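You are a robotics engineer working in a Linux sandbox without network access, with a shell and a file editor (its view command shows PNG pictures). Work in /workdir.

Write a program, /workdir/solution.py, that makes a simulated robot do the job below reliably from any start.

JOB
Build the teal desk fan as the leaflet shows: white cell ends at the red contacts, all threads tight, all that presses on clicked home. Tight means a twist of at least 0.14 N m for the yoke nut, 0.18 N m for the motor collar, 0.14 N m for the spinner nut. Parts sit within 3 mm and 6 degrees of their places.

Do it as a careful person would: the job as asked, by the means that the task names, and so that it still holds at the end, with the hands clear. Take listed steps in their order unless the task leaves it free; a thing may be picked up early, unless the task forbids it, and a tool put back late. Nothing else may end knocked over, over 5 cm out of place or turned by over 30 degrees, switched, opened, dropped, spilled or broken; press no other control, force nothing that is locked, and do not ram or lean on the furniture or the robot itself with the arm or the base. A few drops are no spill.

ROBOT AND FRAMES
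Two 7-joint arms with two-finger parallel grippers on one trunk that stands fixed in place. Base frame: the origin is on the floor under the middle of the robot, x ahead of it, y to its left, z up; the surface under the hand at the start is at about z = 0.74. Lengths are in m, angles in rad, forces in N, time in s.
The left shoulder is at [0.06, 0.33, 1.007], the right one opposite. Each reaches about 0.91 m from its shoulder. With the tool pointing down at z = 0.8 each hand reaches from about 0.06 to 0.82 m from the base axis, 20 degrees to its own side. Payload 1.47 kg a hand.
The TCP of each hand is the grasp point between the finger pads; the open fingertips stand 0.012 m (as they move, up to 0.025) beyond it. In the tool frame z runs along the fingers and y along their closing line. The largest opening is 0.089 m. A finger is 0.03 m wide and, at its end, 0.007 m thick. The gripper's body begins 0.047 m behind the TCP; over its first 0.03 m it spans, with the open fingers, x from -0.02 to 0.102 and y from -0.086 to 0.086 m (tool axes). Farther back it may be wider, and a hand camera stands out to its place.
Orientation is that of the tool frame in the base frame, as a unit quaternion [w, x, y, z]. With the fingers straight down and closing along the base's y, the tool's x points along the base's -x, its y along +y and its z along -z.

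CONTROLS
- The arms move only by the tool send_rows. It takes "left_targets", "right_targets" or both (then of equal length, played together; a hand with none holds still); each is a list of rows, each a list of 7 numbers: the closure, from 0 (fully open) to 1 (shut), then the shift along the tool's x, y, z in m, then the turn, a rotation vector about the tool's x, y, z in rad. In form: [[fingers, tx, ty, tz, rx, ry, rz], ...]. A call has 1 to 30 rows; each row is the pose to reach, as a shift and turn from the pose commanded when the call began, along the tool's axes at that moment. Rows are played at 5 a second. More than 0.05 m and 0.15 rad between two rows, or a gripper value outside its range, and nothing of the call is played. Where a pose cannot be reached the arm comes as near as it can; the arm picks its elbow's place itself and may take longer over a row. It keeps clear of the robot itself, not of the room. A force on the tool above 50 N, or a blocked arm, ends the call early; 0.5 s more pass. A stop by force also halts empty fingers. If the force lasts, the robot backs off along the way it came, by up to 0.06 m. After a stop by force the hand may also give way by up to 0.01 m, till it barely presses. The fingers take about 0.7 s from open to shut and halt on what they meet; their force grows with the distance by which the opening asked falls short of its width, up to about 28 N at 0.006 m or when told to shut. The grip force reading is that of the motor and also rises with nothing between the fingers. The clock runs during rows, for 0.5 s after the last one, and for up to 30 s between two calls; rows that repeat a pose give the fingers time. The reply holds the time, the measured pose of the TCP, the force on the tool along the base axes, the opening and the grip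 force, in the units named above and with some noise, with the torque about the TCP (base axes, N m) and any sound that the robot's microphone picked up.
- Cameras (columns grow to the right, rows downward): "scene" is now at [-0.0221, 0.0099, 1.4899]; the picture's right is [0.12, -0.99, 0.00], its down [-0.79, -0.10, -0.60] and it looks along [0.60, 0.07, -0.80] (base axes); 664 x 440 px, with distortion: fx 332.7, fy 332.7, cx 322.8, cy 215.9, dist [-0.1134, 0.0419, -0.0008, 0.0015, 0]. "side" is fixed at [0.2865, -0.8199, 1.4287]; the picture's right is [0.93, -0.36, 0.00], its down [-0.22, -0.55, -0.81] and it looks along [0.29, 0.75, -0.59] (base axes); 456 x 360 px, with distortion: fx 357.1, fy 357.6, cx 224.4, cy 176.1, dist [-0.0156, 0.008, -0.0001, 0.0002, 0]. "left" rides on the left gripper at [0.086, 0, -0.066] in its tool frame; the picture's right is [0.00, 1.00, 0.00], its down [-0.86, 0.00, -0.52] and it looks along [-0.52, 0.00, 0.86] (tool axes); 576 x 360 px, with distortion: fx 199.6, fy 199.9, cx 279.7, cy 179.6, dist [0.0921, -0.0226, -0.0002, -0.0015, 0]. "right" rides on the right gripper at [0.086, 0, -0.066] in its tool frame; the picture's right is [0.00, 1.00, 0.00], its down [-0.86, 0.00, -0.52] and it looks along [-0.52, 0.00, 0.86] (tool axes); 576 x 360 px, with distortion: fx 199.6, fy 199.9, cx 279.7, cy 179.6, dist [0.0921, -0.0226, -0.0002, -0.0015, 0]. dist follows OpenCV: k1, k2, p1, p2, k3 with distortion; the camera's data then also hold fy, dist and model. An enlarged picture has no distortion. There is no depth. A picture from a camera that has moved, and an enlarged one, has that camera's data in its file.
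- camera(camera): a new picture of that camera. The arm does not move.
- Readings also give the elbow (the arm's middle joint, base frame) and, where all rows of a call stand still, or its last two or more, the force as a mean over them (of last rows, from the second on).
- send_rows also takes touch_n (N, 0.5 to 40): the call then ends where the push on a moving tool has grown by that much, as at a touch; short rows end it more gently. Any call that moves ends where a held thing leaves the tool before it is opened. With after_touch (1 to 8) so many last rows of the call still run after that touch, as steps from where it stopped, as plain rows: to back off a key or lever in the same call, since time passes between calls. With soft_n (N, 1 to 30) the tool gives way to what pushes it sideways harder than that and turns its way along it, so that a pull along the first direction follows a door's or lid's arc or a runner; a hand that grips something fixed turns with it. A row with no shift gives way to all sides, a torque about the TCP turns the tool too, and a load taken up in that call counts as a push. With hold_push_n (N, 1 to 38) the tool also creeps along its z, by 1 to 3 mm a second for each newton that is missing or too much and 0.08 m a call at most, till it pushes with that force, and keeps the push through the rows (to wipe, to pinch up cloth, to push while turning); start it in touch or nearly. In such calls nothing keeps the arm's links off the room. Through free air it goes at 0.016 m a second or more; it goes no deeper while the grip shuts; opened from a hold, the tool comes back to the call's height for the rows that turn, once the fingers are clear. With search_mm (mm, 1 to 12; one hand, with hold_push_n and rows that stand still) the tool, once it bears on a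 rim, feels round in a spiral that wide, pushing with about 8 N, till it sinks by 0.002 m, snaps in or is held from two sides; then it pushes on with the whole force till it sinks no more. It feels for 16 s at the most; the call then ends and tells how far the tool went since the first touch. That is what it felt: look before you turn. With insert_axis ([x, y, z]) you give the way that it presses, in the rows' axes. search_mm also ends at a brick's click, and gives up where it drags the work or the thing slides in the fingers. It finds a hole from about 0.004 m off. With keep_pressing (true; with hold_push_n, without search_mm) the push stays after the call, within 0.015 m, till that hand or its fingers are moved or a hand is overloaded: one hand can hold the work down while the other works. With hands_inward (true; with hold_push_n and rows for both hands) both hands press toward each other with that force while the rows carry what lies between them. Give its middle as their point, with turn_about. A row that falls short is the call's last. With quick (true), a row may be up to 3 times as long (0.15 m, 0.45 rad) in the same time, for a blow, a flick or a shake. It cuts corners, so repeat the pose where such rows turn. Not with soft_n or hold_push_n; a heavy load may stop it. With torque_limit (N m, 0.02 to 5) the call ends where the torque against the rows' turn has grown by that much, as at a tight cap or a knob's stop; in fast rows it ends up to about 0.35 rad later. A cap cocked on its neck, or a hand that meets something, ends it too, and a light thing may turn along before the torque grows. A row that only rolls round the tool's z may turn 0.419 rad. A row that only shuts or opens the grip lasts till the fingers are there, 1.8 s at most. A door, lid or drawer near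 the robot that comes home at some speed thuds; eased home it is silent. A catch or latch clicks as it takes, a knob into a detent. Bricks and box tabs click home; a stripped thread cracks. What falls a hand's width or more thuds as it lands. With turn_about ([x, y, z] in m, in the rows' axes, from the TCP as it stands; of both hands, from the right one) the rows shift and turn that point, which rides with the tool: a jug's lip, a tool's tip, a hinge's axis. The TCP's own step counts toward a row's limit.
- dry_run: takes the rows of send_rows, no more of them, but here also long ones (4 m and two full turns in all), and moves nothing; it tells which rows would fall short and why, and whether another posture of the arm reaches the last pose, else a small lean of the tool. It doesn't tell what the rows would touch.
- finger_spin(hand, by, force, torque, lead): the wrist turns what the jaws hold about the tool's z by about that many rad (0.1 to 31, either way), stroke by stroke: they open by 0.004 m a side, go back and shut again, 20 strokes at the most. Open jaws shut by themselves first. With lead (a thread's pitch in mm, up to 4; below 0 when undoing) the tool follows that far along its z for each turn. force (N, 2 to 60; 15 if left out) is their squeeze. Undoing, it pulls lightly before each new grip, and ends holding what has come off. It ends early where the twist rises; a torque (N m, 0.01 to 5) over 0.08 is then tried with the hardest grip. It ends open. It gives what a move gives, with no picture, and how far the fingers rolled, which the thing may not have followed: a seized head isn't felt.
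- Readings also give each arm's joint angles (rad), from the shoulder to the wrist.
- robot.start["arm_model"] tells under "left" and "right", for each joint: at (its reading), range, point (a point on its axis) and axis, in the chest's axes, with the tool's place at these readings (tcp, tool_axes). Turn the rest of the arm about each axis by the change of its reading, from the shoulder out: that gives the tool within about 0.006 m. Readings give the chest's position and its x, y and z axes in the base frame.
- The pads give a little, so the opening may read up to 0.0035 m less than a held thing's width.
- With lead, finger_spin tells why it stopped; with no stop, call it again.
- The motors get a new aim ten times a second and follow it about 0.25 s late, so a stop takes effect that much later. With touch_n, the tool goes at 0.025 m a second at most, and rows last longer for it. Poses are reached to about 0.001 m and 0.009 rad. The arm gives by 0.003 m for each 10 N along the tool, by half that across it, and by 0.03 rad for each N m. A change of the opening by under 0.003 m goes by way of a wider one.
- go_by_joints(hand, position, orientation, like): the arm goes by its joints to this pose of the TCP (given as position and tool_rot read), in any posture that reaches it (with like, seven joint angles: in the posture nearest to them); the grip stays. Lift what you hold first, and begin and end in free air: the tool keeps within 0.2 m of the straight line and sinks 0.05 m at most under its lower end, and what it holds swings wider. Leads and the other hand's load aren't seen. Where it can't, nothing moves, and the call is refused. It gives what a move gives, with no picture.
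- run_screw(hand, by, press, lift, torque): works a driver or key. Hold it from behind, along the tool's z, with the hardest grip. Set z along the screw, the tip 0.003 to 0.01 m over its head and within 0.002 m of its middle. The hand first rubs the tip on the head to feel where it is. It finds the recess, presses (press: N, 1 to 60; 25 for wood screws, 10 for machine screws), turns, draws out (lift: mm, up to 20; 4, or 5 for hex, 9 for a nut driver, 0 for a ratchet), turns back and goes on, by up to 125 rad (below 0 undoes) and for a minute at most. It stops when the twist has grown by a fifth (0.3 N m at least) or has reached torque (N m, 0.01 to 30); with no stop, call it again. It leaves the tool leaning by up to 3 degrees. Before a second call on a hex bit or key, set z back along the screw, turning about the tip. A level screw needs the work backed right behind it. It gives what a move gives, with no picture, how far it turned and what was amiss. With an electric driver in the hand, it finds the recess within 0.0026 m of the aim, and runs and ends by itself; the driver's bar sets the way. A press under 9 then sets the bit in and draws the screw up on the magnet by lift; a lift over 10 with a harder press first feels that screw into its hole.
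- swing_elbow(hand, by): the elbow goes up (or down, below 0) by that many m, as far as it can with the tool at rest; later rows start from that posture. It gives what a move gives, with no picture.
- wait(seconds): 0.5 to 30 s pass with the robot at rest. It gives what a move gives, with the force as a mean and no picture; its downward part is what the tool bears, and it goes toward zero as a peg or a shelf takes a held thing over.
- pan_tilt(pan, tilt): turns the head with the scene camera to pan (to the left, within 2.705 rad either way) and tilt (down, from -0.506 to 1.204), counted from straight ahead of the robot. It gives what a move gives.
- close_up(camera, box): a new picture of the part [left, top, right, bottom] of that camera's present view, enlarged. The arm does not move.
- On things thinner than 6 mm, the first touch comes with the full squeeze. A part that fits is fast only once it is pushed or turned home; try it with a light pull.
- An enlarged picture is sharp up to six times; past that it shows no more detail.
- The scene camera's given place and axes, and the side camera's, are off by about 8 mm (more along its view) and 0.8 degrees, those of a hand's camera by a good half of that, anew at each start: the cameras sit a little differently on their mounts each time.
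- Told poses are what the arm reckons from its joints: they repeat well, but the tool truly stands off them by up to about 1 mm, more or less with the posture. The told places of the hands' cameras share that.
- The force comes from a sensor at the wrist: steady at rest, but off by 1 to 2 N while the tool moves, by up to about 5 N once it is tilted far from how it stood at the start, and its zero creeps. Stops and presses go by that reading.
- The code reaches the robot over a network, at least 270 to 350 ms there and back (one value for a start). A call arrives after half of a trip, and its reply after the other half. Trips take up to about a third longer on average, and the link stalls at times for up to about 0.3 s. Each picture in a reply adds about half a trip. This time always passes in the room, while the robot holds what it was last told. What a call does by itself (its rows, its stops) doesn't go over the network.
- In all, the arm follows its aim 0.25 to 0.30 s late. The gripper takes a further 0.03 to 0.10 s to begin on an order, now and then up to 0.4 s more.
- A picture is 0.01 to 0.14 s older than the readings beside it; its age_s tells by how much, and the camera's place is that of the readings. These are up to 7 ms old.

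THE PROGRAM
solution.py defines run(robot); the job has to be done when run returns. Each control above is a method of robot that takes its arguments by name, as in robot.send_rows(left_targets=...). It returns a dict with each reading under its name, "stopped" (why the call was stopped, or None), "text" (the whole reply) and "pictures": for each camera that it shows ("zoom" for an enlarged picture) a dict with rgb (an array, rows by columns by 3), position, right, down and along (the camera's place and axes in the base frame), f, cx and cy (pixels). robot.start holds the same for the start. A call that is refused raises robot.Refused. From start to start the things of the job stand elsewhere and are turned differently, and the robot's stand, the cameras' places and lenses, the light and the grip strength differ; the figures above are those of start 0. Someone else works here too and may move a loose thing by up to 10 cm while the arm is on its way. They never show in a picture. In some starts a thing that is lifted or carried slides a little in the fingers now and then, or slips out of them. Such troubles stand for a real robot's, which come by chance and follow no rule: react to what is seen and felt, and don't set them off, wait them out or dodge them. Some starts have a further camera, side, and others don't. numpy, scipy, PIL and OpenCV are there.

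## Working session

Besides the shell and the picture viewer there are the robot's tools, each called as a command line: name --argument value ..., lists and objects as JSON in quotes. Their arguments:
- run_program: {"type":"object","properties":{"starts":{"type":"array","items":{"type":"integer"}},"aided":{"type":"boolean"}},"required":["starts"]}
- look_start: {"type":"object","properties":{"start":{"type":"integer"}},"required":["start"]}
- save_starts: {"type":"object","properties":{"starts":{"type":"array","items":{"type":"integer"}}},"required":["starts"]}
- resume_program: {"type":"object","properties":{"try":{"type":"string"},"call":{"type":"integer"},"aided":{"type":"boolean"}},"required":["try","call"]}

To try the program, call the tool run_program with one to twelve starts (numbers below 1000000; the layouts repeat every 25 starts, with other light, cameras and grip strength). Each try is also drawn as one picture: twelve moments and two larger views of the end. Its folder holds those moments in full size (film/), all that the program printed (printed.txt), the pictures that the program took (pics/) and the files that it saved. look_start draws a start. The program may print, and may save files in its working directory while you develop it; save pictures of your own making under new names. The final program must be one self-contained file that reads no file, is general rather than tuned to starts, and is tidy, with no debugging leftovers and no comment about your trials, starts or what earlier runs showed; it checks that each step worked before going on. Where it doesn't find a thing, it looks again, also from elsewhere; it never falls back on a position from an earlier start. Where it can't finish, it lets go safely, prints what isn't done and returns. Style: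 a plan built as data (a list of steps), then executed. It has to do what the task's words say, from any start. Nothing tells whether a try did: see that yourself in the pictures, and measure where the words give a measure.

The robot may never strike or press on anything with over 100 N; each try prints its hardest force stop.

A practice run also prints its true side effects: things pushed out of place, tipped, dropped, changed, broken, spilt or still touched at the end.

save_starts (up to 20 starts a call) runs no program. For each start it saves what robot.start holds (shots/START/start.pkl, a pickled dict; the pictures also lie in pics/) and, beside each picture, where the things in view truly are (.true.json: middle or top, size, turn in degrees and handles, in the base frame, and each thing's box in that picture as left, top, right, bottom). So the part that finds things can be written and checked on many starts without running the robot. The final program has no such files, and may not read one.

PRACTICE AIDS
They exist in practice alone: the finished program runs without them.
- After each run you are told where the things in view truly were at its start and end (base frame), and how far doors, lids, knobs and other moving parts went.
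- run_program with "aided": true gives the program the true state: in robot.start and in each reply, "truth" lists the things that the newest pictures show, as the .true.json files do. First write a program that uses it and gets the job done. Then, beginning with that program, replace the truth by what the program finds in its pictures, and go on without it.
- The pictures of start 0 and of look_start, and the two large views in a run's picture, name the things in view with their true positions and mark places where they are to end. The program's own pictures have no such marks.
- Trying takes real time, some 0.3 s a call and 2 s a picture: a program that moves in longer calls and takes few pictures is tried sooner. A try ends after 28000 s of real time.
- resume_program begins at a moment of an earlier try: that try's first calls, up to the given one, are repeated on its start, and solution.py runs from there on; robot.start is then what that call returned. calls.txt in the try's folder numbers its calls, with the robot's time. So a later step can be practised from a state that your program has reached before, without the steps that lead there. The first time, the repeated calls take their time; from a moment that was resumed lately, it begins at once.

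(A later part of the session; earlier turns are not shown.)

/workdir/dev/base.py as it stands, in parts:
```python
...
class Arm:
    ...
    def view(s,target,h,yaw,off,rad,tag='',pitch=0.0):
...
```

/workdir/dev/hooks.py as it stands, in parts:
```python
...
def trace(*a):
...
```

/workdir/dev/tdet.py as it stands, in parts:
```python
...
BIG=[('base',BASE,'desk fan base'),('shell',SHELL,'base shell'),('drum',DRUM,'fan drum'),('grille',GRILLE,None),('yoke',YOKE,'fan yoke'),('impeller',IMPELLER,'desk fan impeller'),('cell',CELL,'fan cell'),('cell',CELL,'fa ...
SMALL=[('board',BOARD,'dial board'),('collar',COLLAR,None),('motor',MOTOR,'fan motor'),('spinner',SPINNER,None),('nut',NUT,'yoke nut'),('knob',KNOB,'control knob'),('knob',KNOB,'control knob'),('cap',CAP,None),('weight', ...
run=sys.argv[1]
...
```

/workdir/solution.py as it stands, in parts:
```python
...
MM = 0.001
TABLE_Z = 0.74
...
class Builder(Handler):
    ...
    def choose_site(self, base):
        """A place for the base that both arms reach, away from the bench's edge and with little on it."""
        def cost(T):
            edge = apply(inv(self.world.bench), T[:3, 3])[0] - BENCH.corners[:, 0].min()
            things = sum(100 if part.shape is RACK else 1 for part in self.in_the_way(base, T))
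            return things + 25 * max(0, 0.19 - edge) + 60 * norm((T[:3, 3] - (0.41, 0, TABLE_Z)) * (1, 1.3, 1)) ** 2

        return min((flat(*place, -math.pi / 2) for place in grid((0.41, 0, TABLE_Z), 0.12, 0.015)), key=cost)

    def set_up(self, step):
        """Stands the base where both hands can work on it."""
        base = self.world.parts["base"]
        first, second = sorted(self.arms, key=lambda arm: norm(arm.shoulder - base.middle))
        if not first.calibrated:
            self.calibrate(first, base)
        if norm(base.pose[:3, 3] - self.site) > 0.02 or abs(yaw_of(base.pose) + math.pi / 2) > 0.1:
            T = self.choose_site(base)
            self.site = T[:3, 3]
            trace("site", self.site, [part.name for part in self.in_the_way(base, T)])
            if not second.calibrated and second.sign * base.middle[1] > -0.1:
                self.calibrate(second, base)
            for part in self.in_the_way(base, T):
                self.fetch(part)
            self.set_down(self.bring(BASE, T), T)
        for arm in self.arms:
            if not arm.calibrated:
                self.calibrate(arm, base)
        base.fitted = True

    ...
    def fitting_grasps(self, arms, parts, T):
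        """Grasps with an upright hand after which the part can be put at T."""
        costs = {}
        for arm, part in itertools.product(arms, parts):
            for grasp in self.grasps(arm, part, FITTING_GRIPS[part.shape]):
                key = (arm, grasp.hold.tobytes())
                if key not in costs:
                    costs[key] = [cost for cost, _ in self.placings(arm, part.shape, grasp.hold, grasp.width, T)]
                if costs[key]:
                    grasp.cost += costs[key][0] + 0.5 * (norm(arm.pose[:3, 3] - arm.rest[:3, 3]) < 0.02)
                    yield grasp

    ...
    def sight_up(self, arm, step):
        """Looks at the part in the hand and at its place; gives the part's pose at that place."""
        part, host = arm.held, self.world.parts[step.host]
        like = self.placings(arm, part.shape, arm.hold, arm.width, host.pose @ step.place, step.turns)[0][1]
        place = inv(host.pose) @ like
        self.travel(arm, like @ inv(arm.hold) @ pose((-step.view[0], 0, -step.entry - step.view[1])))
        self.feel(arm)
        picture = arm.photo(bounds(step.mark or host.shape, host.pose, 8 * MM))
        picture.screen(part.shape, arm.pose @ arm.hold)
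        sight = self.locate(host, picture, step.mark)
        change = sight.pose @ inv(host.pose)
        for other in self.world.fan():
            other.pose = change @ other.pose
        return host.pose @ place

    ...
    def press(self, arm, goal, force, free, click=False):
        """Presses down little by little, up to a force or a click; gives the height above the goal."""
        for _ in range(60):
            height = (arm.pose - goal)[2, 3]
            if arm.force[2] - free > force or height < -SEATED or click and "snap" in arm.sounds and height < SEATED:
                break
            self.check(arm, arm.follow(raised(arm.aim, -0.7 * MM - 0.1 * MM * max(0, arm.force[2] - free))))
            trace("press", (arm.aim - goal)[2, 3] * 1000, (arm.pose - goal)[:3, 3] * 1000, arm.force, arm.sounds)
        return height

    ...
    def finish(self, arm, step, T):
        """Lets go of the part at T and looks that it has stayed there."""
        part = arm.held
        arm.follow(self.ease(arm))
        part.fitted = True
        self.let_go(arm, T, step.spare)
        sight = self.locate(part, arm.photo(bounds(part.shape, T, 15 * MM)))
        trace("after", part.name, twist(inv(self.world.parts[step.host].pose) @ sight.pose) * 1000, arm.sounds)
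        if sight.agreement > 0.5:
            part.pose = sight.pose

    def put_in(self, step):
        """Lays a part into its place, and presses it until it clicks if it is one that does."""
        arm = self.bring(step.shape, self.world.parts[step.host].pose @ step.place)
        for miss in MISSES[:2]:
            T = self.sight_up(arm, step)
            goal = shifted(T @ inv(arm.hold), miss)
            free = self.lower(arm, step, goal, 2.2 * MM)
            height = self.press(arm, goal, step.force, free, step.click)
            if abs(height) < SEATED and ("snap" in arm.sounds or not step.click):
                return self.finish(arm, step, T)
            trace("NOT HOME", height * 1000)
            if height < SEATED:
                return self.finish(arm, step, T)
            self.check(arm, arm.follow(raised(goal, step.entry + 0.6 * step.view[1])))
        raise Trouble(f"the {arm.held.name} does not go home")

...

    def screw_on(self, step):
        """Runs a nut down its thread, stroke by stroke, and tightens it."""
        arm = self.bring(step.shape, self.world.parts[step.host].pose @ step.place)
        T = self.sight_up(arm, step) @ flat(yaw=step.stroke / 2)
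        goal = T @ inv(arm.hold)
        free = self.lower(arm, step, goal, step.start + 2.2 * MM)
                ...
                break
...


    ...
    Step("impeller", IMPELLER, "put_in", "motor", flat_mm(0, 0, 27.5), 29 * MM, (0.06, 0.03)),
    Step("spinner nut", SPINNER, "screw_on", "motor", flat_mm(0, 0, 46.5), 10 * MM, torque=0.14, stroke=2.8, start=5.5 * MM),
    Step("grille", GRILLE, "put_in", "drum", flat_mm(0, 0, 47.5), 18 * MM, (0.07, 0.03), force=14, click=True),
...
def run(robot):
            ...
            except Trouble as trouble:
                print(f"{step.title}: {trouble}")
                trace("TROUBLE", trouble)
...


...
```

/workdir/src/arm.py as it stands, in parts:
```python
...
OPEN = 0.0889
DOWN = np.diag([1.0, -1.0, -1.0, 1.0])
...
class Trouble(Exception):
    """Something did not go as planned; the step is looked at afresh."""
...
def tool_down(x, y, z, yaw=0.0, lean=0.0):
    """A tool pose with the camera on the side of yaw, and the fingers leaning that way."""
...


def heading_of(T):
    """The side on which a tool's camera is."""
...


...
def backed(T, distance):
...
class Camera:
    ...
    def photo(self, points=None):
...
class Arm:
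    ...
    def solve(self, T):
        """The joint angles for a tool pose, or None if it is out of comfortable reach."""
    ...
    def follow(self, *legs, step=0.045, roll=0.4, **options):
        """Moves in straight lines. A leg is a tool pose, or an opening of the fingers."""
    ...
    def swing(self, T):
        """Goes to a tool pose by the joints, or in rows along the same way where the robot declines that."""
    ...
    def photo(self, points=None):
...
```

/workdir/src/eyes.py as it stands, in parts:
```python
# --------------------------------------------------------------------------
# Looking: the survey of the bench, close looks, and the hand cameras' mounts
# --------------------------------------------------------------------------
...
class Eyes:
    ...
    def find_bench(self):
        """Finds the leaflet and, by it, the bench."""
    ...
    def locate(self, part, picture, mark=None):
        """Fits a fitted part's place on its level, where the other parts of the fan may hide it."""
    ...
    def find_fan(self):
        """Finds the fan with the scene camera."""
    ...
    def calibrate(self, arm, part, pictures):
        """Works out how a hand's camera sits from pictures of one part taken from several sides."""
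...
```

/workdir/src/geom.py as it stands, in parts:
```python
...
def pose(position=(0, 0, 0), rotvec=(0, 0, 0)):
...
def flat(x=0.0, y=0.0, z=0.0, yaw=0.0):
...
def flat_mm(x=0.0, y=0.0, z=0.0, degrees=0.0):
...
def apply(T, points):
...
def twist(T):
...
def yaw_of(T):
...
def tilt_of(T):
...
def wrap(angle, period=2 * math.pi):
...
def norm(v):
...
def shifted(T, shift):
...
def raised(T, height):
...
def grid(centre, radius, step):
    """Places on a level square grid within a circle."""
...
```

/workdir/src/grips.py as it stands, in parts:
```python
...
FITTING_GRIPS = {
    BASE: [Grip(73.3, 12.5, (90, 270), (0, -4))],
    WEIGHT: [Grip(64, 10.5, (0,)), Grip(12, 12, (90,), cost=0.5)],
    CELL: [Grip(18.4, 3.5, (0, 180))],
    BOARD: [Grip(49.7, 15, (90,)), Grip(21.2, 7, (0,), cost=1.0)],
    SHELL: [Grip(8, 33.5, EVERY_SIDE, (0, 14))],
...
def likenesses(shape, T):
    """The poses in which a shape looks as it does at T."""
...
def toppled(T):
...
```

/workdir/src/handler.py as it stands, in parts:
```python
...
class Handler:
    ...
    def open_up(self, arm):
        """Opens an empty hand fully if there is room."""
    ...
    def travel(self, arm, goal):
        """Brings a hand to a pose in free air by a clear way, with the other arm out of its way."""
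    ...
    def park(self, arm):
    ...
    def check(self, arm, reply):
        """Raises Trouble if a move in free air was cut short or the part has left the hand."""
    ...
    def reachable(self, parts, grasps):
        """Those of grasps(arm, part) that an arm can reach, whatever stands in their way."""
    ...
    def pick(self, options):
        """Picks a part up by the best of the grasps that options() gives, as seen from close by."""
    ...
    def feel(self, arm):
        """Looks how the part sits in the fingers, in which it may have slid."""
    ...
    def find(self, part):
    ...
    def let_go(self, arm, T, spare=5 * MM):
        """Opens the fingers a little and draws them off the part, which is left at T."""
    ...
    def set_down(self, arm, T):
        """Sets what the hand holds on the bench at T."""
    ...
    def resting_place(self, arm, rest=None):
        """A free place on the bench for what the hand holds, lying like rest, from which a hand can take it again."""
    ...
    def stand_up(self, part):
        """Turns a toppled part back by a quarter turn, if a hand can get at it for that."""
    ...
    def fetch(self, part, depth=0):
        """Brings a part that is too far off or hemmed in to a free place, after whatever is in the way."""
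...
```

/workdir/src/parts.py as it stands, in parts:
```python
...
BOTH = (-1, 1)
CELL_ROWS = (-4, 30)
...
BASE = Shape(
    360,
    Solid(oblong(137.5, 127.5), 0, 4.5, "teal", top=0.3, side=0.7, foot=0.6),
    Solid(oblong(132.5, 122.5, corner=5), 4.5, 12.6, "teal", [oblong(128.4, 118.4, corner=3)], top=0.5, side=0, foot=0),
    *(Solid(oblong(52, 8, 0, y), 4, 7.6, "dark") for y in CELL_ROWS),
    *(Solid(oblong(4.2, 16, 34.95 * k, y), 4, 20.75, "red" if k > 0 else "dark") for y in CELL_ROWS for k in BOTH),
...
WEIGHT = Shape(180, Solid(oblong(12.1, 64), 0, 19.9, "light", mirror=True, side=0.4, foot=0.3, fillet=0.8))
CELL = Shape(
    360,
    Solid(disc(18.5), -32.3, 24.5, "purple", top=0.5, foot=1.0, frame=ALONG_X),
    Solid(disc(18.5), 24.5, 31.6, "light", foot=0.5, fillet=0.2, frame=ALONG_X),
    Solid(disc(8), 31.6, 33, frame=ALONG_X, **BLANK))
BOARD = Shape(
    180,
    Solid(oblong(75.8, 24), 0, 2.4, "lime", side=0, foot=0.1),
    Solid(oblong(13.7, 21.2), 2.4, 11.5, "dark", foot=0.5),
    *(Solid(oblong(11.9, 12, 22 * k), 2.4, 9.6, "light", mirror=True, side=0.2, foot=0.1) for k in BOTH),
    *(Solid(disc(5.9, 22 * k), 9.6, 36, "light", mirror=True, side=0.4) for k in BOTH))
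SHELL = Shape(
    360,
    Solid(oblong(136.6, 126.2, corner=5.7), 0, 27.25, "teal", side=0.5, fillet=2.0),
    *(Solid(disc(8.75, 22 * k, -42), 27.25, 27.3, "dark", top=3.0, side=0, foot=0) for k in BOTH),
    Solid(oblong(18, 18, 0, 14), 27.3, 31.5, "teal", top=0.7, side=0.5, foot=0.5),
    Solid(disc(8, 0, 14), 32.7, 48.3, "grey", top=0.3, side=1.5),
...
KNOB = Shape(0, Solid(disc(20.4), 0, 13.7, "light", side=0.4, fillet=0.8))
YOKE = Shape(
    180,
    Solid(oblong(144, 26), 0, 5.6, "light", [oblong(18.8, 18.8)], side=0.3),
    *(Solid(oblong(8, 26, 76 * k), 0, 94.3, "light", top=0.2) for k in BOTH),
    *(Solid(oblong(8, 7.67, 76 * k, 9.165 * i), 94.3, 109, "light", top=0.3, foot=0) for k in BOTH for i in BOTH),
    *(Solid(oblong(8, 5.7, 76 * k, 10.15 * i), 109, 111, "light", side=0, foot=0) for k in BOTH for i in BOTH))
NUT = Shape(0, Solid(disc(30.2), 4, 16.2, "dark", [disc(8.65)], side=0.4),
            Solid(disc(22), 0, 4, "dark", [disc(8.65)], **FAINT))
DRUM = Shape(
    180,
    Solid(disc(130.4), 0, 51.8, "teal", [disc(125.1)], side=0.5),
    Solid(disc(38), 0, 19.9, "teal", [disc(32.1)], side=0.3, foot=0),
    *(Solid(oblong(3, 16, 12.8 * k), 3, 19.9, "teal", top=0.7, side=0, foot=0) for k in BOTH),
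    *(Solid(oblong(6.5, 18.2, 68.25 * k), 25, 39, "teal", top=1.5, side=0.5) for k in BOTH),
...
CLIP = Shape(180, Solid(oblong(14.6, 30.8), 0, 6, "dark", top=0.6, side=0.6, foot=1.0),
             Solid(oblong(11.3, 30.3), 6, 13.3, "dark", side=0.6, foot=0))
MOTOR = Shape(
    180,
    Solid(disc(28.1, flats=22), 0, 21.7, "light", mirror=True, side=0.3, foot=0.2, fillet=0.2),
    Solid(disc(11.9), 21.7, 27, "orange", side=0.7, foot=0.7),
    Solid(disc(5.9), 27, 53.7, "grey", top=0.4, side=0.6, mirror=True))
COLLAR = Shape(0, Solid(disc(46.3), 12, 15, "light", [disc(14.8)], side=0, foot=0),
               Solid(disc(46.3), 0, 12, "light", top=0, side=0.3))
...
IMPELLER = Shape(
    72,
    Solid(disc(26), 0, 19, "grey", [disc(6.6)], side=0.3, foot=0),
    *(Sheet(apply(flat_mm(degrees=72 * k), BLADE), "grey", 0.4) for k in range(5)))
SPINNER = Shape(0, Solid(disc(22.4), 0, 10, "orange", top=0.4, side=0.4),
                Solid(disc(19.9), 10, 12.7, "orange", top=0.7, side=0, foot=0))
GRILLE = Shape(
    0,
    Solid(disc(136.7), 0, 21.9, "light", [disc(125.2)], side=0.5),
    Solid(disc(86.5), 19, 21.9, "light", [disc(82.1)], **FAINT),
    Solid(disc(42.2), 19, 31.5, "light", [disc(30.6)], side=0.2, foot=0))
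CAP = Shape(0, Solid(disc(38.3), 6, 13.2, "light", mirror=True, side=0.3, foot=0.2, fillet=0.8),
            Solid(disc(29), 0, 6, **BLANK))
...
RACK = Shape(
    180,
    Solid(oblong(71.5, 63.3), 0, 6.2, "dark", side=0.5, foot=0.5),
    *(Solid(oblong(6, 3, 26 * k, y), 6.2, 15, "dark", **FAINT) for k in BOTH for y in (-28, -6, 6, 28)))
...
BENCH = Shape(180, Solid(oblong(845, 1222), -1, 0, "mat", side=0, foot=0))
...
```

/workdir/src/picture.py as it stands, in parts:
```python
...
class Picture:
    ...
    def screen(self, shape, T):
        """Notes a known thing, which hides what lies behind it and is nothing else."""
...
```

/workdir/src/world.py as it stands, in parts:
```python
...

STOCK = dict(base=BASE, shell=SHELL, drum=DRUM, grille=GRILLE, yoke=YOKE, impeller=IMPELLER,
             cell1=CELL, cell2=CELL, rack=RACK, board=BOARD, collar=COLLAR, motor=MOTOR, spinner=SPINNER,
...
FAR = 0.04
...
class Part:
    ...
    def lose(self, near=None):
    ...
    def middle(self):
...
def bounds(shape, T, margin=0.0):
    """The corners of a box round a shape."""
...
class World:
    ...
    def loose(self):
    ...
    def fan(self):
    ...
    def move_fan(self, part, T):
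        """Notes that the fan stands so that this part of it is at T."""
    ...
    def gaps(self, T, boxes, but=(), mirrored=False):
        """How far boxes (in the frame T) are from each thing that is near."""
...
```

```bash
cd /workdir/src; cp builder.py /tmp/builder_old.py; cat > builder.py <<'EOF'


# --------------------------------------------------------------------------
# Building the fan
# --------------------------------------------------------------------------

SEATED = 3 * MM
SQUARE = math.radians(1.0)
MISSES = [np.array([x, y, 0]) * MM for x, y in ((0, 0), (0, 0), (1, 0), (-1, 0), (0, 1), (0, -1), (1, 1), (-1, -1))]


@dataclass(frozen=True)
class Thread:
    """A nut first bears start above its place and is down after about so many turns; the hand turns by stroke."""
    start: float = 0.0
    turns: float = 0.0
    stroke: float = 0.0
    torque: float = 0.0


@dataclass(frozen=True, eq=False)
class Step:
    """What is done with which part, the part that it goes on, and its place there.

    It first meets its host entry above that place. From view (back, up) the hand's camera sees both.
    It is pressed with up to force; to let go, each finger opens by spare. The camera keeps to the given sides.
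    """
    title: str
    action: str
    shape: Shape = None
    host: str = None
    place: np.ndarray = None
    entry: float = 0.0
    view: tuple = (0.0, 0.03)
    force: float = 4.0
    click: bool = False
    spare: float = 4 * MM
    thread: Thread = Thread()
    sides: tuple = None


class Builder(Handler):
    def __init__(self, robot):
        super().__init__(robot)
        self.robot, self.done = robot, set()

    def carry_out(self, step):
        """Tries a step, afresh after any trouble; tells whether it is done."""
        for _ in range(8):
            try:
                if self.done:
                    self.recover(step)
                getattr(self, step.action)(step)
            except (Trouble, self.robot.Refused) as trouble:
                print(f"{step.title}: {trouble}")
                trace("TROUBLE", trouble)
            if step in self.done:
                return True
        return False

    def recover(self, step):
        """Frees the hands and finds what is lost."""
        for arm in self.arms:
            if arm.held:
                self.set_down(arm, self.resting_place(arm))
            self.open_up(arm)
        for part in self.world.parts.values():
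            if part.pose is None and (part.shape is step.shape or not part.sought):
                part.sought = True
                self.find(part)

    def clear_hands(self):
        """Puts down what a hand holds, and takes the hands away."""
        for arm in self.arms:
            for _ in range(3):
                try:
                    if arm.held:
                        self.set_down(arm, self.resting_place(arm))
                    self.park(arm)
                    break
                except (Trouble, self.robot.Refused) as trouble:
                    print(f"clearing the {arm.side} hand: {trouble}")

    # Getting ready

    def survey(self, step):
        self.world.bench = flat(0.62, 0, TABLE_Z)
        for arm in self.arms:
            self.check(arm, arm.swing(arm.rest))
        self.eyes.find_bench()
        self.eyes.survey()
        self.done.add(step)

    def in_the_way(self, base, T):
        box = np.array([[BASE.corners.min(0), BASE.corners.max(0)]])
        return [part for part, gap in self.world.gaps(T, box, [base]).items() if gap + part.doubt < 0.022]

    def choose_site(self, base):
        """A place for the base that both arms reach, away from the bench's edge and with little on it."""
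        def cost(T):
            edge = apply(inv(self.world.bench), T[:3, 3])[0] - BENCH.corners[:, 0].min()
            things = sum(100 if part.shape is RACK else 1 for part in self.in_the_way(base, T))
            return things + 25 * max(0, 0.19 - edge) + 60 * norm((T[:3, 3] - (0.41, 0, TABLE_Z)) * (1, 1.3, 1)) ** 2

        return min((flat(*place, -math.pi / 2) for place in grid((0.41, 0, TABLE_Z), 0.12, 0.015)), key=cost)

    def set_up(self, step):
        """Stands the base where both hands can work on it."""
        base = self.world.parts["base"]
        first, second = sorted(self.arms, key=lambda arm: norm(arm.shoulder - base.middle))
        if not first.calibrated:
            self.calibrate(first, base)
        if norm(base.pose[:3, 3] - self.site) > 0.02 or abs(yaw_of(base.pose) + math.pi / 2) > 0.1:
            T = self.choose_site(base)
            self.site = T[:3, 3]
            trace("site", self.site, [part.name for part in self.in_the_way(base, T)])
            if not second.calibrated and second.sign * base.middle[1] > -0.1:
                self.calibrate(second, base)
            for part in self.in_the_way(base, T):
                self.fetch(part)
            self.set_down(self.bring(step, T), T)
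        for arm in self.arms:
            if not arm.calibrated:
                self.calibrate(arm, base)
        base.fitted = True
        self.done.add(step)

    # Bringing a part

    def placings(self, arm, step, hold, width, T):
        """Costs and poses like T at which a hand can put a part so held, cheapest first."""
        found, alike = [], [part for part in self.world.loose() if part.shape is step.shape]
        for like in likenesses(step.shape, T):
            tool = like @ inv(hold)
            if step.sides and min(abs(wrap(yaw_of(inv(T) @ tool) - math.radians(side))) for side in step.sides) > 0.14:
                continue
            joints = arm.solve(tool)
            if joints is not None:
                room = self.world.room(arm, tool, min(OPEN, width + 4 * MM), alike)
                if min(distance + (thing.doubt if thing else FAR) for thing, distance in room.items()) > -0.5 * MM:
                    found.append((0.1 * joints[6] ** 2 + 0.3 * abs(yaw_of(tool)), like))
        return sorted(found, key=lambda item: item[0])

    def fitting_grasps(self, parts, step, T):
        """Grasps with an upright hand after which the part can be put at T."""
        costs = {}
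        upright = [part for part in parts if not toppled(part.pose)]
        for grasp in self.reachable(upright, functools.partial(named_grasps, grips=FITTING_GRIPS[step.shape])):
            arm, key = grasp.arm, (grasp.arm, grasp.hold.tobytes())
            if key not in costs:
                costs[key] = [cost for cost, _ in self.placings(arm, step, grasp.hold, grasp.width, T)]
            if costs[key]:
                grasp.cost += costs[key][0] + 0.5 * (norm(arm.pose[:3, 3] - arm.rest[:3, 3]) < 0.02)
                yield grasp

    def bring(self, step, T):
        """Picks up the step's part so that it can be put at T, after fetching it or standing it up if need be."""
        for _ in range(7):
            parts = [part for part in self.world.loose() if part.shape is step.shape]
            arm = self.pick(lambda: self.fitting_grasps(parts, step, T))
            if arm:
                return arm
            part = min(parts, key=lambda part: toppled(part.pose) + min(norm(part.middle - arm.shoulder) for arm in self.arms))
            if not (toppled(part.pose) and self.stand_up(part)):
                self.fetch(part)
        raise Trouble(f"the {step.title} cannot be taken up")

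    # Putting a part in

    def sight_up(self, arm, step):
        """Looks at the part in the hand and at its place; gives the part's pose at that place."""
        part, host = arm.held, self.world.parts[step.host]
        placings = self.placings(arm, step, arm.hold, arm.width, host.pose @ step.place)
        if not placings:
            raise Trouble(f"the {part.name} is not held so that it can be put in")
        like = placings[0][1]
        place = inv(host.pose) @ like
        self.travel(arm, like @ inv(arm.hold) @ pose((-step.view[0], 0, -step.entry - step.view[1])))
        self.feel(arm)
        picture = arm.photo(bounds(host.shape, host.pose, 10 * MM))
        picture.screen(part.shape, arm.pose @ arm.hold)
        sight = self.eyes.locate(host, picture)
        if sight.agreement < AGREED - 0.1:
            self.set_down(arm, self.resting_place(arm))
            self.park(arm)
            self.eyes.find_fan()
            raise Trouble(f"the {host.name} is not where it was")
        self.world.move_fan(host, sight.pose)
        return host.pose @ place

    def offers(self, step):
        """Lowers the step's part onto its place; each further time it is lifted and aimed anew."""
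        arm = self.bring(step, self.world.parts[step.host].pose @ step.place)
        for miss in MISSES:
            T = self.sight_up(arm, step) @ flat(yaw=step.thread.stroke / 2)
            goal = shifted(T @ inv(arm.hold), miss)
            above = raised(goal, step.entry + 0.6 * step.view[1])
            self.check(arm, arm.follow(above, raised(goal, step.entry + 4 * MM)))
            arm.tare()
            heights = [step.thread.start + k * MM for k in (5.7, 4.2, 3.2, 2.2)]
            reply = arm.follow(*(raised(goal, h) for h in heights if h < step.entry + 4 * MM), touch_n=3, step=2 * MM)
            trace("lower", (arm.pose - goal)[:3, 3] * 1000, arm.force, arm.sounds, reply["stopped"])
            self.check_hold(arm, reply)
            yield arm, T, goal
            trace("NOT HOME", (arm.pose - goal)[2, 3] * 1000, arm.sounds)
            self.check(arm, arm.follow(raised(arm.aim, (above - arm.aim)[2, 3])))
        raise Trouble(f"the {arm.held.name} does not go home")

    def press(self, arm, goal, force, click=False):
        """Presses down little by little, up to a force or a click; gives the height above the goal."""
        for _ in range(60):
            height = (arm.pose - goal)[2, 3]
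            if arm.push > force or height < -SEATED or click and arm.clicked and height < SEATED:
                break
            self.check(arm, arm.follow(raised(arm.aim, -0.7 * MM - 0.1 * MM * max(0, arm.push))))
            trace("press", (arm.aim - goal)[2, 3] * 1000, (arm.pose - goal)[:3, 3] * 1000, arm.force, arm.sounds)
        trace("height", height * 1000)
        return height

    def holds_fast(self, arm):
        """Tries with a light pull whether the part has caught."""
        here = arm.eased
        arm.follow(*[raised(here, 2.5 * MM)] * 3)
        fast = arm.push < -2.2
        trace("pull", arm.push, (arm.pose - here)[2, 3] * 1000, arm.sounds)
        arm.follow(here)
        return fast

    def finish(self, arm, step, T):
        """Lets go of the part at T and looks that it has stayed there."""
        part = arm.held
        arm.follow(arm.eased)
        part.fitted = True
        self.done.add(step)
        self.let_go(arm, T, step.spare)
        sight = self.eyes.locate(part, arm.photo(bounds(part.shape, T, 15 * MM)))
        trace("after", part.name, twist(inv(self.world.parts[step.host].pose) @ sight.pose) * 1000, arm.sounds)
        if sight.agreement > AGREED and norm((sight.pose - T)[:3, 3]) < 5 * MM:
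            part.pose = sight.pose
        elif sight.agreement < AGREED - 0.25:
            self.done.remove(step)
            part.lose()
            raise Trouble(f"the {part.name} has not stayed in its place")

    def put_in(self, step):
        """Lays a part into its place, and presses it until it clicks if it is one that does."""
        for arm, T, goal in self.offers(step):
            height = self.press(arm, goal, step.force, step.click)
            if height < SEATED and (arm.clicked or self.holds_fast(arm) if step.click else height > -SEATED):
                return self.finish(arm, step, T)

    # Threads

    def stroke(self, arm, T, angle):
        """Turns the nut in the hand about the axis of T; tells how far it went before the twist rose."""
        start, axis = arm.aim, pose(np.r_[T[:2, 3], 0])
        on_axis = norm((T - start)[:2, 3]) < 0.1 * MM and tilt_of(start @ DOWN) < 1e-4
        turns = [angle] if on_axis else np.linspace(0, angle, int(angle / 0.13) + 2)[1:]
        reply = arm.follow(*(axis @ flat(yaw=-turn) @ inv(axis) @ start for turn in turns), torque_limit=0.09)
        trace("stroke", angle, (arm.pose @ arm.hold - T)[:3, 3] * 1000, arm.force, arm.twist, arm.gap * 1000, arm.sounds, reply["stopped"])
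        self.check_hold(arm, reply)
        return yaw_of(inv(start) @ arm.pose) if reply["stopped"] else angle

    def grip_anew(self, arm, grip):
        """Opens the fingers, turns the hand back to the pose grip, and bears lightly on the nut again."""
        back = grip @ flat(yaw=yaw_of(inv(grip) @ arm.aim))
        self.check_hold(arm, arm.follow(arm.eased, arm.width + 8 * MM, back, grip, 0.0, raised(grip, -1.2 * MM)))

    def tighten(self, arm, thread):
        """Turns on in small steps until the twist is safely over what is asked; tells whether it is."""
        start, wanted = arm.aim, thread.torque + 0.07
        arm.tare_twist()
        while arm.twist < wanted and yaw_of(inv(start) @ arm.aim) < thread.stroke:
            turn = float(np.clip((wanted - arm.twist) / 2.5, 0.035, 0.1))
            self.check(arm, arm.follow(raised(arm.aim, -0.6 * MM * (arm.push < 6)) @ flat(yaw=turn)))
            trace("tighten", yaw_of(inv(start) @ arm.pose), arm.push, arm.twist, arm.gap * 1000, arm.sounds)
        return arm.twist > thread.torque + 0.03

    def run_down(self, arm, thread, T):
        """Turns a nut stroke by stroke, and gently where it is due to be down; tells whether it is tight."""
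        grip = tool_down(*T[:2, 3], arm.pose[2, 3], heading_of(arm.aim))
        left = thread.turns * 2 * math.pi - 0.8
        while left > -(thread.turns + 1) * math.pi:
            height, angle = arm.pose[2, 3], min(left, thread.stroke) if left > 0 else thread.stroke
            turned = self.stroke(arm, T, angle)
            left -= max(turned, 0.1)
            grip = raised(grip, arm.pose[2, 3] - height)
            self.grip_anew(arm, grip)
            if turned < angle or -0.11 < left <= 0:
                if self.tighten(arm, thread):
                    return True
                left -= thread.stroke
                self.grip_anew(arm, grip)
        return False

    def screw_on(self, step):
        """Sets a nut on its thread, runs it down and tightens it."""
        for arm, T, goal in self.offers(step):
            if self.press(arm, goal, 3) < step.thread.start + SEATED:
                if self.run_down(arm, step.thread, T):
                    return self.finish(arm, step, T)
                if self.holds_fast(arm):
                    print(f"Not done: the {step.title} is on its thread but does not get tight.")
                    return self.finish(arm, step, T)

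    def yoke_askew(self):
        """How far the yoke is turned on the shell, as the scene camera shows it."""
        shell, yoke = self.world.parts["shell"], self.world.parts["yoke"]
        for arm in self.arms:
            self.park(arm)
        picture = self.eyes.scene.photo(np.vstack([bounds(part.shape, part.pose, 0.01) for part in self.world.fan()]))
        below, above = self.eyes.locate(shell, picture), self.eyes.locate(yoke, picture, CLIPPED_YOKE)
        if min(below.agreement, above.agreement) < AGREED - 0.1:
            return 0.0
        return wrap(yaw_of(inv(below.pose) @ above.pose), math.pi)

    def square_up(self, step):
        """Tightening turns the yoke in its play. The fingers, shutting round a clip, bring it back."""
        yoke, clips = self.world.parts["yoke"], [part for part in self.world.fan() if part.shape is CLIP]
        for _ in range(3):
            askew = self.yoke_askew()
            trace("askew", math.degrees(askew))
            if abs(askew) < SQUARE:
                break
            grasps = self.reachable(clips, functools.partial(named_grasps, grips=FITTING_GRIPS[CLIP]))
            outer = [grasp for grasp in grasps if norm((grasp.tool - yoke.pose)[:2, 3]) > norm((grasp.part.pose - yoke.pose)[:2, 3])]
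            grasp = min(outer, key=lambda grasp: grasp.cost)
            arm, clip, gap = grasp.arm, grasp.part, grasp.width + 18 * MM
            self.travel(arm, grasp.lookout)
            hold = inv(clip.pose) @ grasp.tool
            sight = self.eyes.locate(clip, arm.photo(bounds(CLIP, clip.pose, 0.02)))
            if sight.agreement < AGREED:
                raise Trouble(f"the {clip.name} is not where it was")
            self.world.move_fan(clip, shifted(clip.pose, (sight.pose - clip.pose)[:3, 3]))
            tool = yoke.pose @ flat(yaw=-askew) @ inv(yoke.pose) @ clip.pose @ hold
            self.check(arm, arm.follow(gap, backed(tool, grasp.depth + 8 * MM)))
            if not arm.follow(tool, touch_n=5)["stopped"]:
                arm.follow(grasp.width - MM, tool, tool)
                trace("squared", arm.gap * 1000, arm.force, arm.sounds)
            self.check(arm, arm.follow(gap, backed(tool, grasp.depth + 0.025)))
        self.done.add(step)


# --------------------------------------------------------------------------
# The plan, in the leaflet's order
# --------------------------------------------------------------------------

PLAN = [
    Step("survey of the bench", "survey"),
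    Step("base", "set_up", BASE),
    *(Step("weight", "put_in", WEIGHT, "base", flat_mm(51.8 * k, 14, 4), 8 * MM, spare=1.7 * MM) for k in BOTH),
    *(Step("cell", "put_in", CELL, "base", flat_mm(0, y, 7.6), 14 * MM, force=22, click=True, spare=1.7 * MM)
      for y in CELL_ROWS),
    Step("dial board", "put_in", BOARD, "base", flat_mm(0, -42, 8), 6 * MM, force=14, click=True),
    Step("shell", "put_in", SHELL, "base", flat_mm(0, 0, 7), 37 * MM, (0.09, 0.03), force=14, click=True),
    *(Step("knob", "put_in", KNOB, "shell", flat_mm(22 * k, -42, 28), 13 * MM, force=6, click=True) for k in BOTH),
    Step("yoke", "put_in", YOKE, "shell", flat_mm(0, 14, 27.3), 24 * MM),
    Step("yoke nut", "screw_on", NUT, "shell", flat_mm(0, 14, 32.9), 18 * MM, sides=(90, 270),
         thread=Thread(start=8 * MM, turns=6, stroke=1.7, torque=0.14)),
    Step("drum", "put_in", DRUM, "yoke", flat_mm(0, 0, 65.8), 47 * MM, (0.05, 0.02)),
    *(Step("clip", "put_in", CLIP, "yoke", flat_mm(76 * k, 0, 105.5), 9 * MM, force=10, click=True) for k in BOTH),
    Step("motor", "put_in", MOTOR, "drum", flat_mm(0, 0, 3.5), 18 * MM, (0.0, 0.04)),
    Step("motor collar", "screw_on", COLLAR, "motor", flat_mm(0, 0, 9.8), 46 * MM, (0.02, 0.02),
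         thread=Thread(start=6.5 * MM, turns=3, stroke=2.8, torque=0.18)),
    Step("impeller", "put_in", IMPELLER, "motor", flat_mm(0, 0, 27.5), 29 * MM, (0.06, 0.03)),
    Step("spinner nut", "screw_on", SPINNER, "motor", flat_mm(0, 0, 46.5), 10 * MM,
         thread=Thread(start=5.5 * MM, turns=6, stroke=2.8, torque=0.14)),
    Step("yoke square on the shell", "square_up"),
    Step("grille", "put_in", GRILLE, "drum", flat_mm(0, 0, 47.5), 18 * MM, (0.07, 0.03), force=14, click=True),
    Step("cap", "put_in", CAP, "grille", flat_mm(0, 0, 26.2), 7 * MM, force=10, click=True),
]


def run(robot):
    builder = Builder(robot)
    try:
        for step in PLAN:
            if not builder.carry_out(step):
                break
    finally:
        builder.clear_hands()
        missing = [step.title for step in PLAN if step not in builder.done]
        print("Not done: " + ", ".join(missing) + "." if missing else "All steps are done.")
EOF
cat shape.py; cat ../dev/sub.py; grep -n "torque" ../runs/014_start6/replies.txt | sed -n '1,3p' | cut -c1-300
```

```text
# --------------------------------------------------------------------------
# Shapes: outlines (mm) drawn up between two heights
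# --------------------------------------------------------------------------

def oblong(width, depth, x=0.0, y=0.0, corner=0.0):
    signs = ((1, 1), (-1, 1), (-1, -1), (1, -1))
    if not corner:
        return np.array(signs) * [width / 2, depth / 2] + [x, y]
    arcs = []
    for k, sign in enumerate(signs):
        angles = np.radians(90 * k + np.linspace(0, 90, 5))
        middle = np.array(sign) * [width / 2 - corner, depth / 2 - corner] + [x, y]
        arcs.append(middle + corner * np.c_[np.cos(angles), np.sin(angles)])
    return np.vstack(arcs)


def disc(diameter, x=0.0, y=0.0, flats=None):
    """A circle, or with flats one that is cut to that width along x."""
    if flats is None:
        angles = np.linspace(0, 2 * math.pi, 48 if diameter > 35 else 24, endpoint=False)
    else:
        start = math.acos(flats / diameter)
        half = np.linspace(start, math.pi - start, 10)
        angles = np.r_[half, half + math.pi]
    return diameter / 2 * np.c_[np.cos(angles), np.sin(angles)] + [x, y]


class Solid:
    """An outline, perhaps with holes, between two heights.

    top, side and foot say how far these edges can be trusted in a picture; fillet is their radius.
    Flanks that mirror their surroundings have no colour of their own.
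    """

    def __init__(self, outline, low, high, colour=None, holes=(), top=1.0, side=1.0, foot=0.3,
                 fillet=0.0, mirror=False, frame=np.eye(4)):
        self.loops = [outline * MM] + [hole[::-1] * MM for hole in holes]
        self.low, self.high, self.fillet = low * MM, high * MM, fillet * MM
        self.colour, self.mirror = colour, mirror
        self.trust = (top, side, foot)
        self.frame = frame
        self.starts = np.vstack(self.loops)
        self.spans = np.vstack([np.roll(loop, -1, 0) - loop for loop in self.loops])
        self.lengths = np.linalg.norm(self.spans, axis=1)
        self.outward = self.spans[:, ::-1] * [1, -1] / self.lengths[:, None]
        counts = np.cumsum([0] + [len(loop) for loop in self.loops])
        self.before = np.concatenate([np.roll(np.arange(a, b), 1) for a, b in zip(counts, counts[1:])])
        self.corners = apply(frame, [(*xy, z) for xy in self.loops[0] for z in (self.low, self.high)])
        self.centred = np.ptp(np.linalg.norm(self.corners[:, :2], axis=1)) < 1e-6 and len(outline) > 20

    def around(self, spacing):
        """Evenly spaced places on the outline, and the stretch that each lies on."""
        ends = np.cumsum(self.lengths)
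        count = max(4, int(ends[-1] / spacing))
        along = (np.arange(count) + 0.5) * ends[-1] / count
        k = np.searchsorted(ends, along)
        return self.starts[k] + self.spans[k] * (1 - (ends[k] - along) / self.lengths[k])[:, None], k

    def heights(self, spacing):
        count = max(1, int((self.high - self.low) / spacing))
        return self.low + (np.arange(count) + 0.5) * (self.high - self.low) / count

    def inside(self, spacing):
        """Evenly spaced places within the outline."""
        low, high = self.starts.min(0), self.starts.max(0)
        counts = np.maximum(2, (high - low) // spacing).astype(int)
        xy = low + (np.mgrid[:counts[0], :counts[1]].reshape(2, -1).T + 0.5) * (high - low) / counts
        above = np.c_[xy, np.full(len(xy), self.high + MM)]
        return xy[self.hides(apply(self.frame, above), apply(self.frame, [1e-3, 2e-3, -1e3]))]

    def skin(self, spacing):
        """Points on the faces, with their normals and whether they lie on a flank."""
        (xy, k), inner = self.around(spacing), self.inside(spacing)
        rows = [np.c_[xy, np.full(len(k), z), self.outward[k], np.tile([0, 1], (len(k), 1))]
                for z in self.heights(spacing)]
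        rows += [np.c_[inner, np.tile([z, 0, 0, way, 0], (len(inner), 1))]
                 for z, way in ((self.low, -1), (self.high, 1))]
        rows = np.vstack(rows)
        return apply(self.frame, rows[:, :3]), rows[:, 3:6] @ self.frame[:3, :3].T, rows[:, 6] > 0

    def cloud(self, spacing):
        """Points that stand for the solid when clearances are worked out."""
        xy = np.vstack([self.around(spacing)[0], self.starts[self.lengths > spacing]])
        rims = [np.c_[xy, np.full(len(xy), z)] for z in (self.low, self.high)]
        return np.vstack([apply(self.frame, np.vstack(rims)), self.skin(2 * spacing)[0]])

    def edges(self, eye, spacing):
        """Points, directions, outward directions and trust of the edges that face the eye."""
        eye = apply(inv(self.frame), eye)
        facing = np.sum((eye[:2] - self.starts) * self.outward, 1) > 0
        xy, k = self.around(spacing)
        ways = np.c_[self.spans[k] / self.lengths[k, None], np.zeros(len(k))]
        rows = []
        for z, sign, trust in ((self.high, 1, self.trust[0]), (self.low, -1, self.trust[2])):
            seen = facing[k] | ((eye[2] - z) * sign > 0)
            rows.append(np.c_[xy, np.full(len(k), z), ways, self.outward[k], np.tile([sign, trust], (len(k), 1))][seen])
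        sharp = np.sum(self.outward * self.outward[self.before], 1) < 0.8
        for j in np.flatnonzero((facing != facing[self.before]) | (sharp & facing)):
            out = self.outward[j] + self.outward[self.before[j]]
            rows.append(np.array([[*self.starts[j], z, 0, 0, 1, *out, 0, self.trust[1]] for z in self.heights(spacing)]))
        rows = np.vstack(rows)
        rows = rows[rows[:, 9] > 0]
        turn = self.frame[:3, :3].T
        return apply(self.frame, rows[:, :3]), rows[:, 3:6] @ turn, rows[:, 6:9] @ turn, rows[:, 9]

    def hides(self, points, eye):
        """Whether this solid stands between each point and the eye."""
        back = inv(self.frame)
        points, eye = apply(back, points), apply(back, eye)
        rays = eye - points
        gap = self.starts[None] - points[:, None, :2]
        with np.errstate(divide="ignore", invalid="ignore"):
            cross = rays[:, :1] * self.spans[:, 1] - rays[:, 1:2] * self.spans[:, 0]
            t = (gap[..., 0] * self.spans[:, 1] - gap[..., 1] * self.spans[:, 0]) / cross
            s = (gap[..., 0] * rays[:, 1:2] - gap[..., 1] * rays[:, :1]) / cross
            meets = (s >= 0) & (s < 1)
            z = points[:, 2:] + t * rays[:, 2:]
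            hidden = np.any(meets & (t > 0) & (t < 1) & (z > self.low) & (z < self.high), 1)
            for level in (self.low, self.high):
                at = (level - points[:, 2]) / rays[:, 2]
                hidden |= (at > 0) & (at < 1) & (np.sum(meets & (t > at[:, None]), 1) % 2 == 1)
        return hidden


class Sheet(Solid):
    """A thin, nearly flat face with the given corners."""

    def __init__(self, corners, colour, trust):
        middle = corners.mean(0)
        frame = pose(middle * MM)
        frame[:3, :3] = Rotation.align_vectors([np.cross(corners, np.roll(corners, -1, 0)).sum(0)], [UP])[0].as_matrix()
        level = apply(inv(frame), corners * MM)
        super().__init__(level[:, :2] / MM, -0.1, 0, colour, top=trust, side=0, foot=0, frame=frame)
        self.rim = np.vstack([corners, corners[:1]]) * MM

    def edges(self, eye, spacing):
        xy, k = self.around(spacing)
        ways = np.diff(self.rim, axis=0)[k]
        points = self.rim[k] + ways * (np.linalg.norm(xy - self.starts[k], axis=1) / self.lengths[k])[:, None]
        out = np.c_[self.outward[k], np.zeros(len(k))] @ self.frame[:3, :3].T
        return points, ways / np.linalg.norm(ways, axis=1, keepdims=True), 10 * out, np.full(len(k), self.trust[0])


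def hidden_by(solids, points, eye):
    hidden = np.zeros(len(points), bool)
    for solid in solids:
        if not hidden.all():
            hidden[~hidden] = solid.hides(points[~hidden], eye)
    return hidden


def seen_edges(solids, eye, spacing):
    """The edges that an eye sees, each moved to where its fillet shows it."""
    edges = [solid.edges(eye, spacing) for solid in solids]
    fillets = np.concatenate([np.full(len(edge[0]), solid.fillet) for solid, edge in zip(solids, edges)])
    points, ways, out, trust = (np.concatenate(x) for x in zip(*edges))
    seen = ~hidden_by(solids, points + 0.15 * MM * out, eye)
    aside = np.cross(ways, eye - points)
    aside /= np.linalg.norm(aside, axis=1, keepdims=True) + 1e-12
    lean = np.sum(aside * out, 1, keepdims=True)
    shown = np.where(np.abs(lean) > 1, aside * np.sign(lean), out / math.sqrt(2))
    points = points + (shown - out) * (fillets * (np.linalg.norm(out, axis=1) < 1.5))[:, None]
    return [x[seen] for x in (points, ways, out, trust)]


class Shape:
    """A thing made of solids. It looks the same again after a turn by period (0: after any)."""

    def __init__(self, period, *solids):
        self.period = math.radians(period)
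        self.solids = solids
        self.corners = np.vstack([solid.corners for solid in solids])
        self.middle = (self.corners.min(0) + self.corners.max(0)) / 2
        self.radius = float(np.linalg.norm(self.corners - self.middle, axis=1).max())

    def cloud(self):
        return np.vstack([solid.cloud(max(3 * MM, self.radius / 25)) for solid in self.solids])

    def key(self):
        """The same shape with only those edges trusted that tell how it is turned."""
        solids = [copy.copy(solid) for solid in self.solids]
        for solid in solids:
            if solid.centred:
                solid.trust, solid.colour = (0, 0, 0), None
        return Shape(math.degrees(self.period), *solids)
def sub(f,a,b):
    s=open(f).read(); assert s.count(a)==1,(f,a,s.count(a)); open(f,'w').write(s.replace(a,b))
def between(f,a,b,new):
    s=open(f).read(); assert s.count(a)==1,(f,a,s.count(a)); i=s.index(a); j=s.index(b,i) if b else len(s); open(f,'w').write(s[:i]+new+s[j:])
6:left_wrist_torque: [-0.01, 0.0, 0.0]
14:right_wrist_torque: [-0.04, 0.04, 0.0]
27:left_wrist_torque: [0.0, -0.06, 0.0]
```

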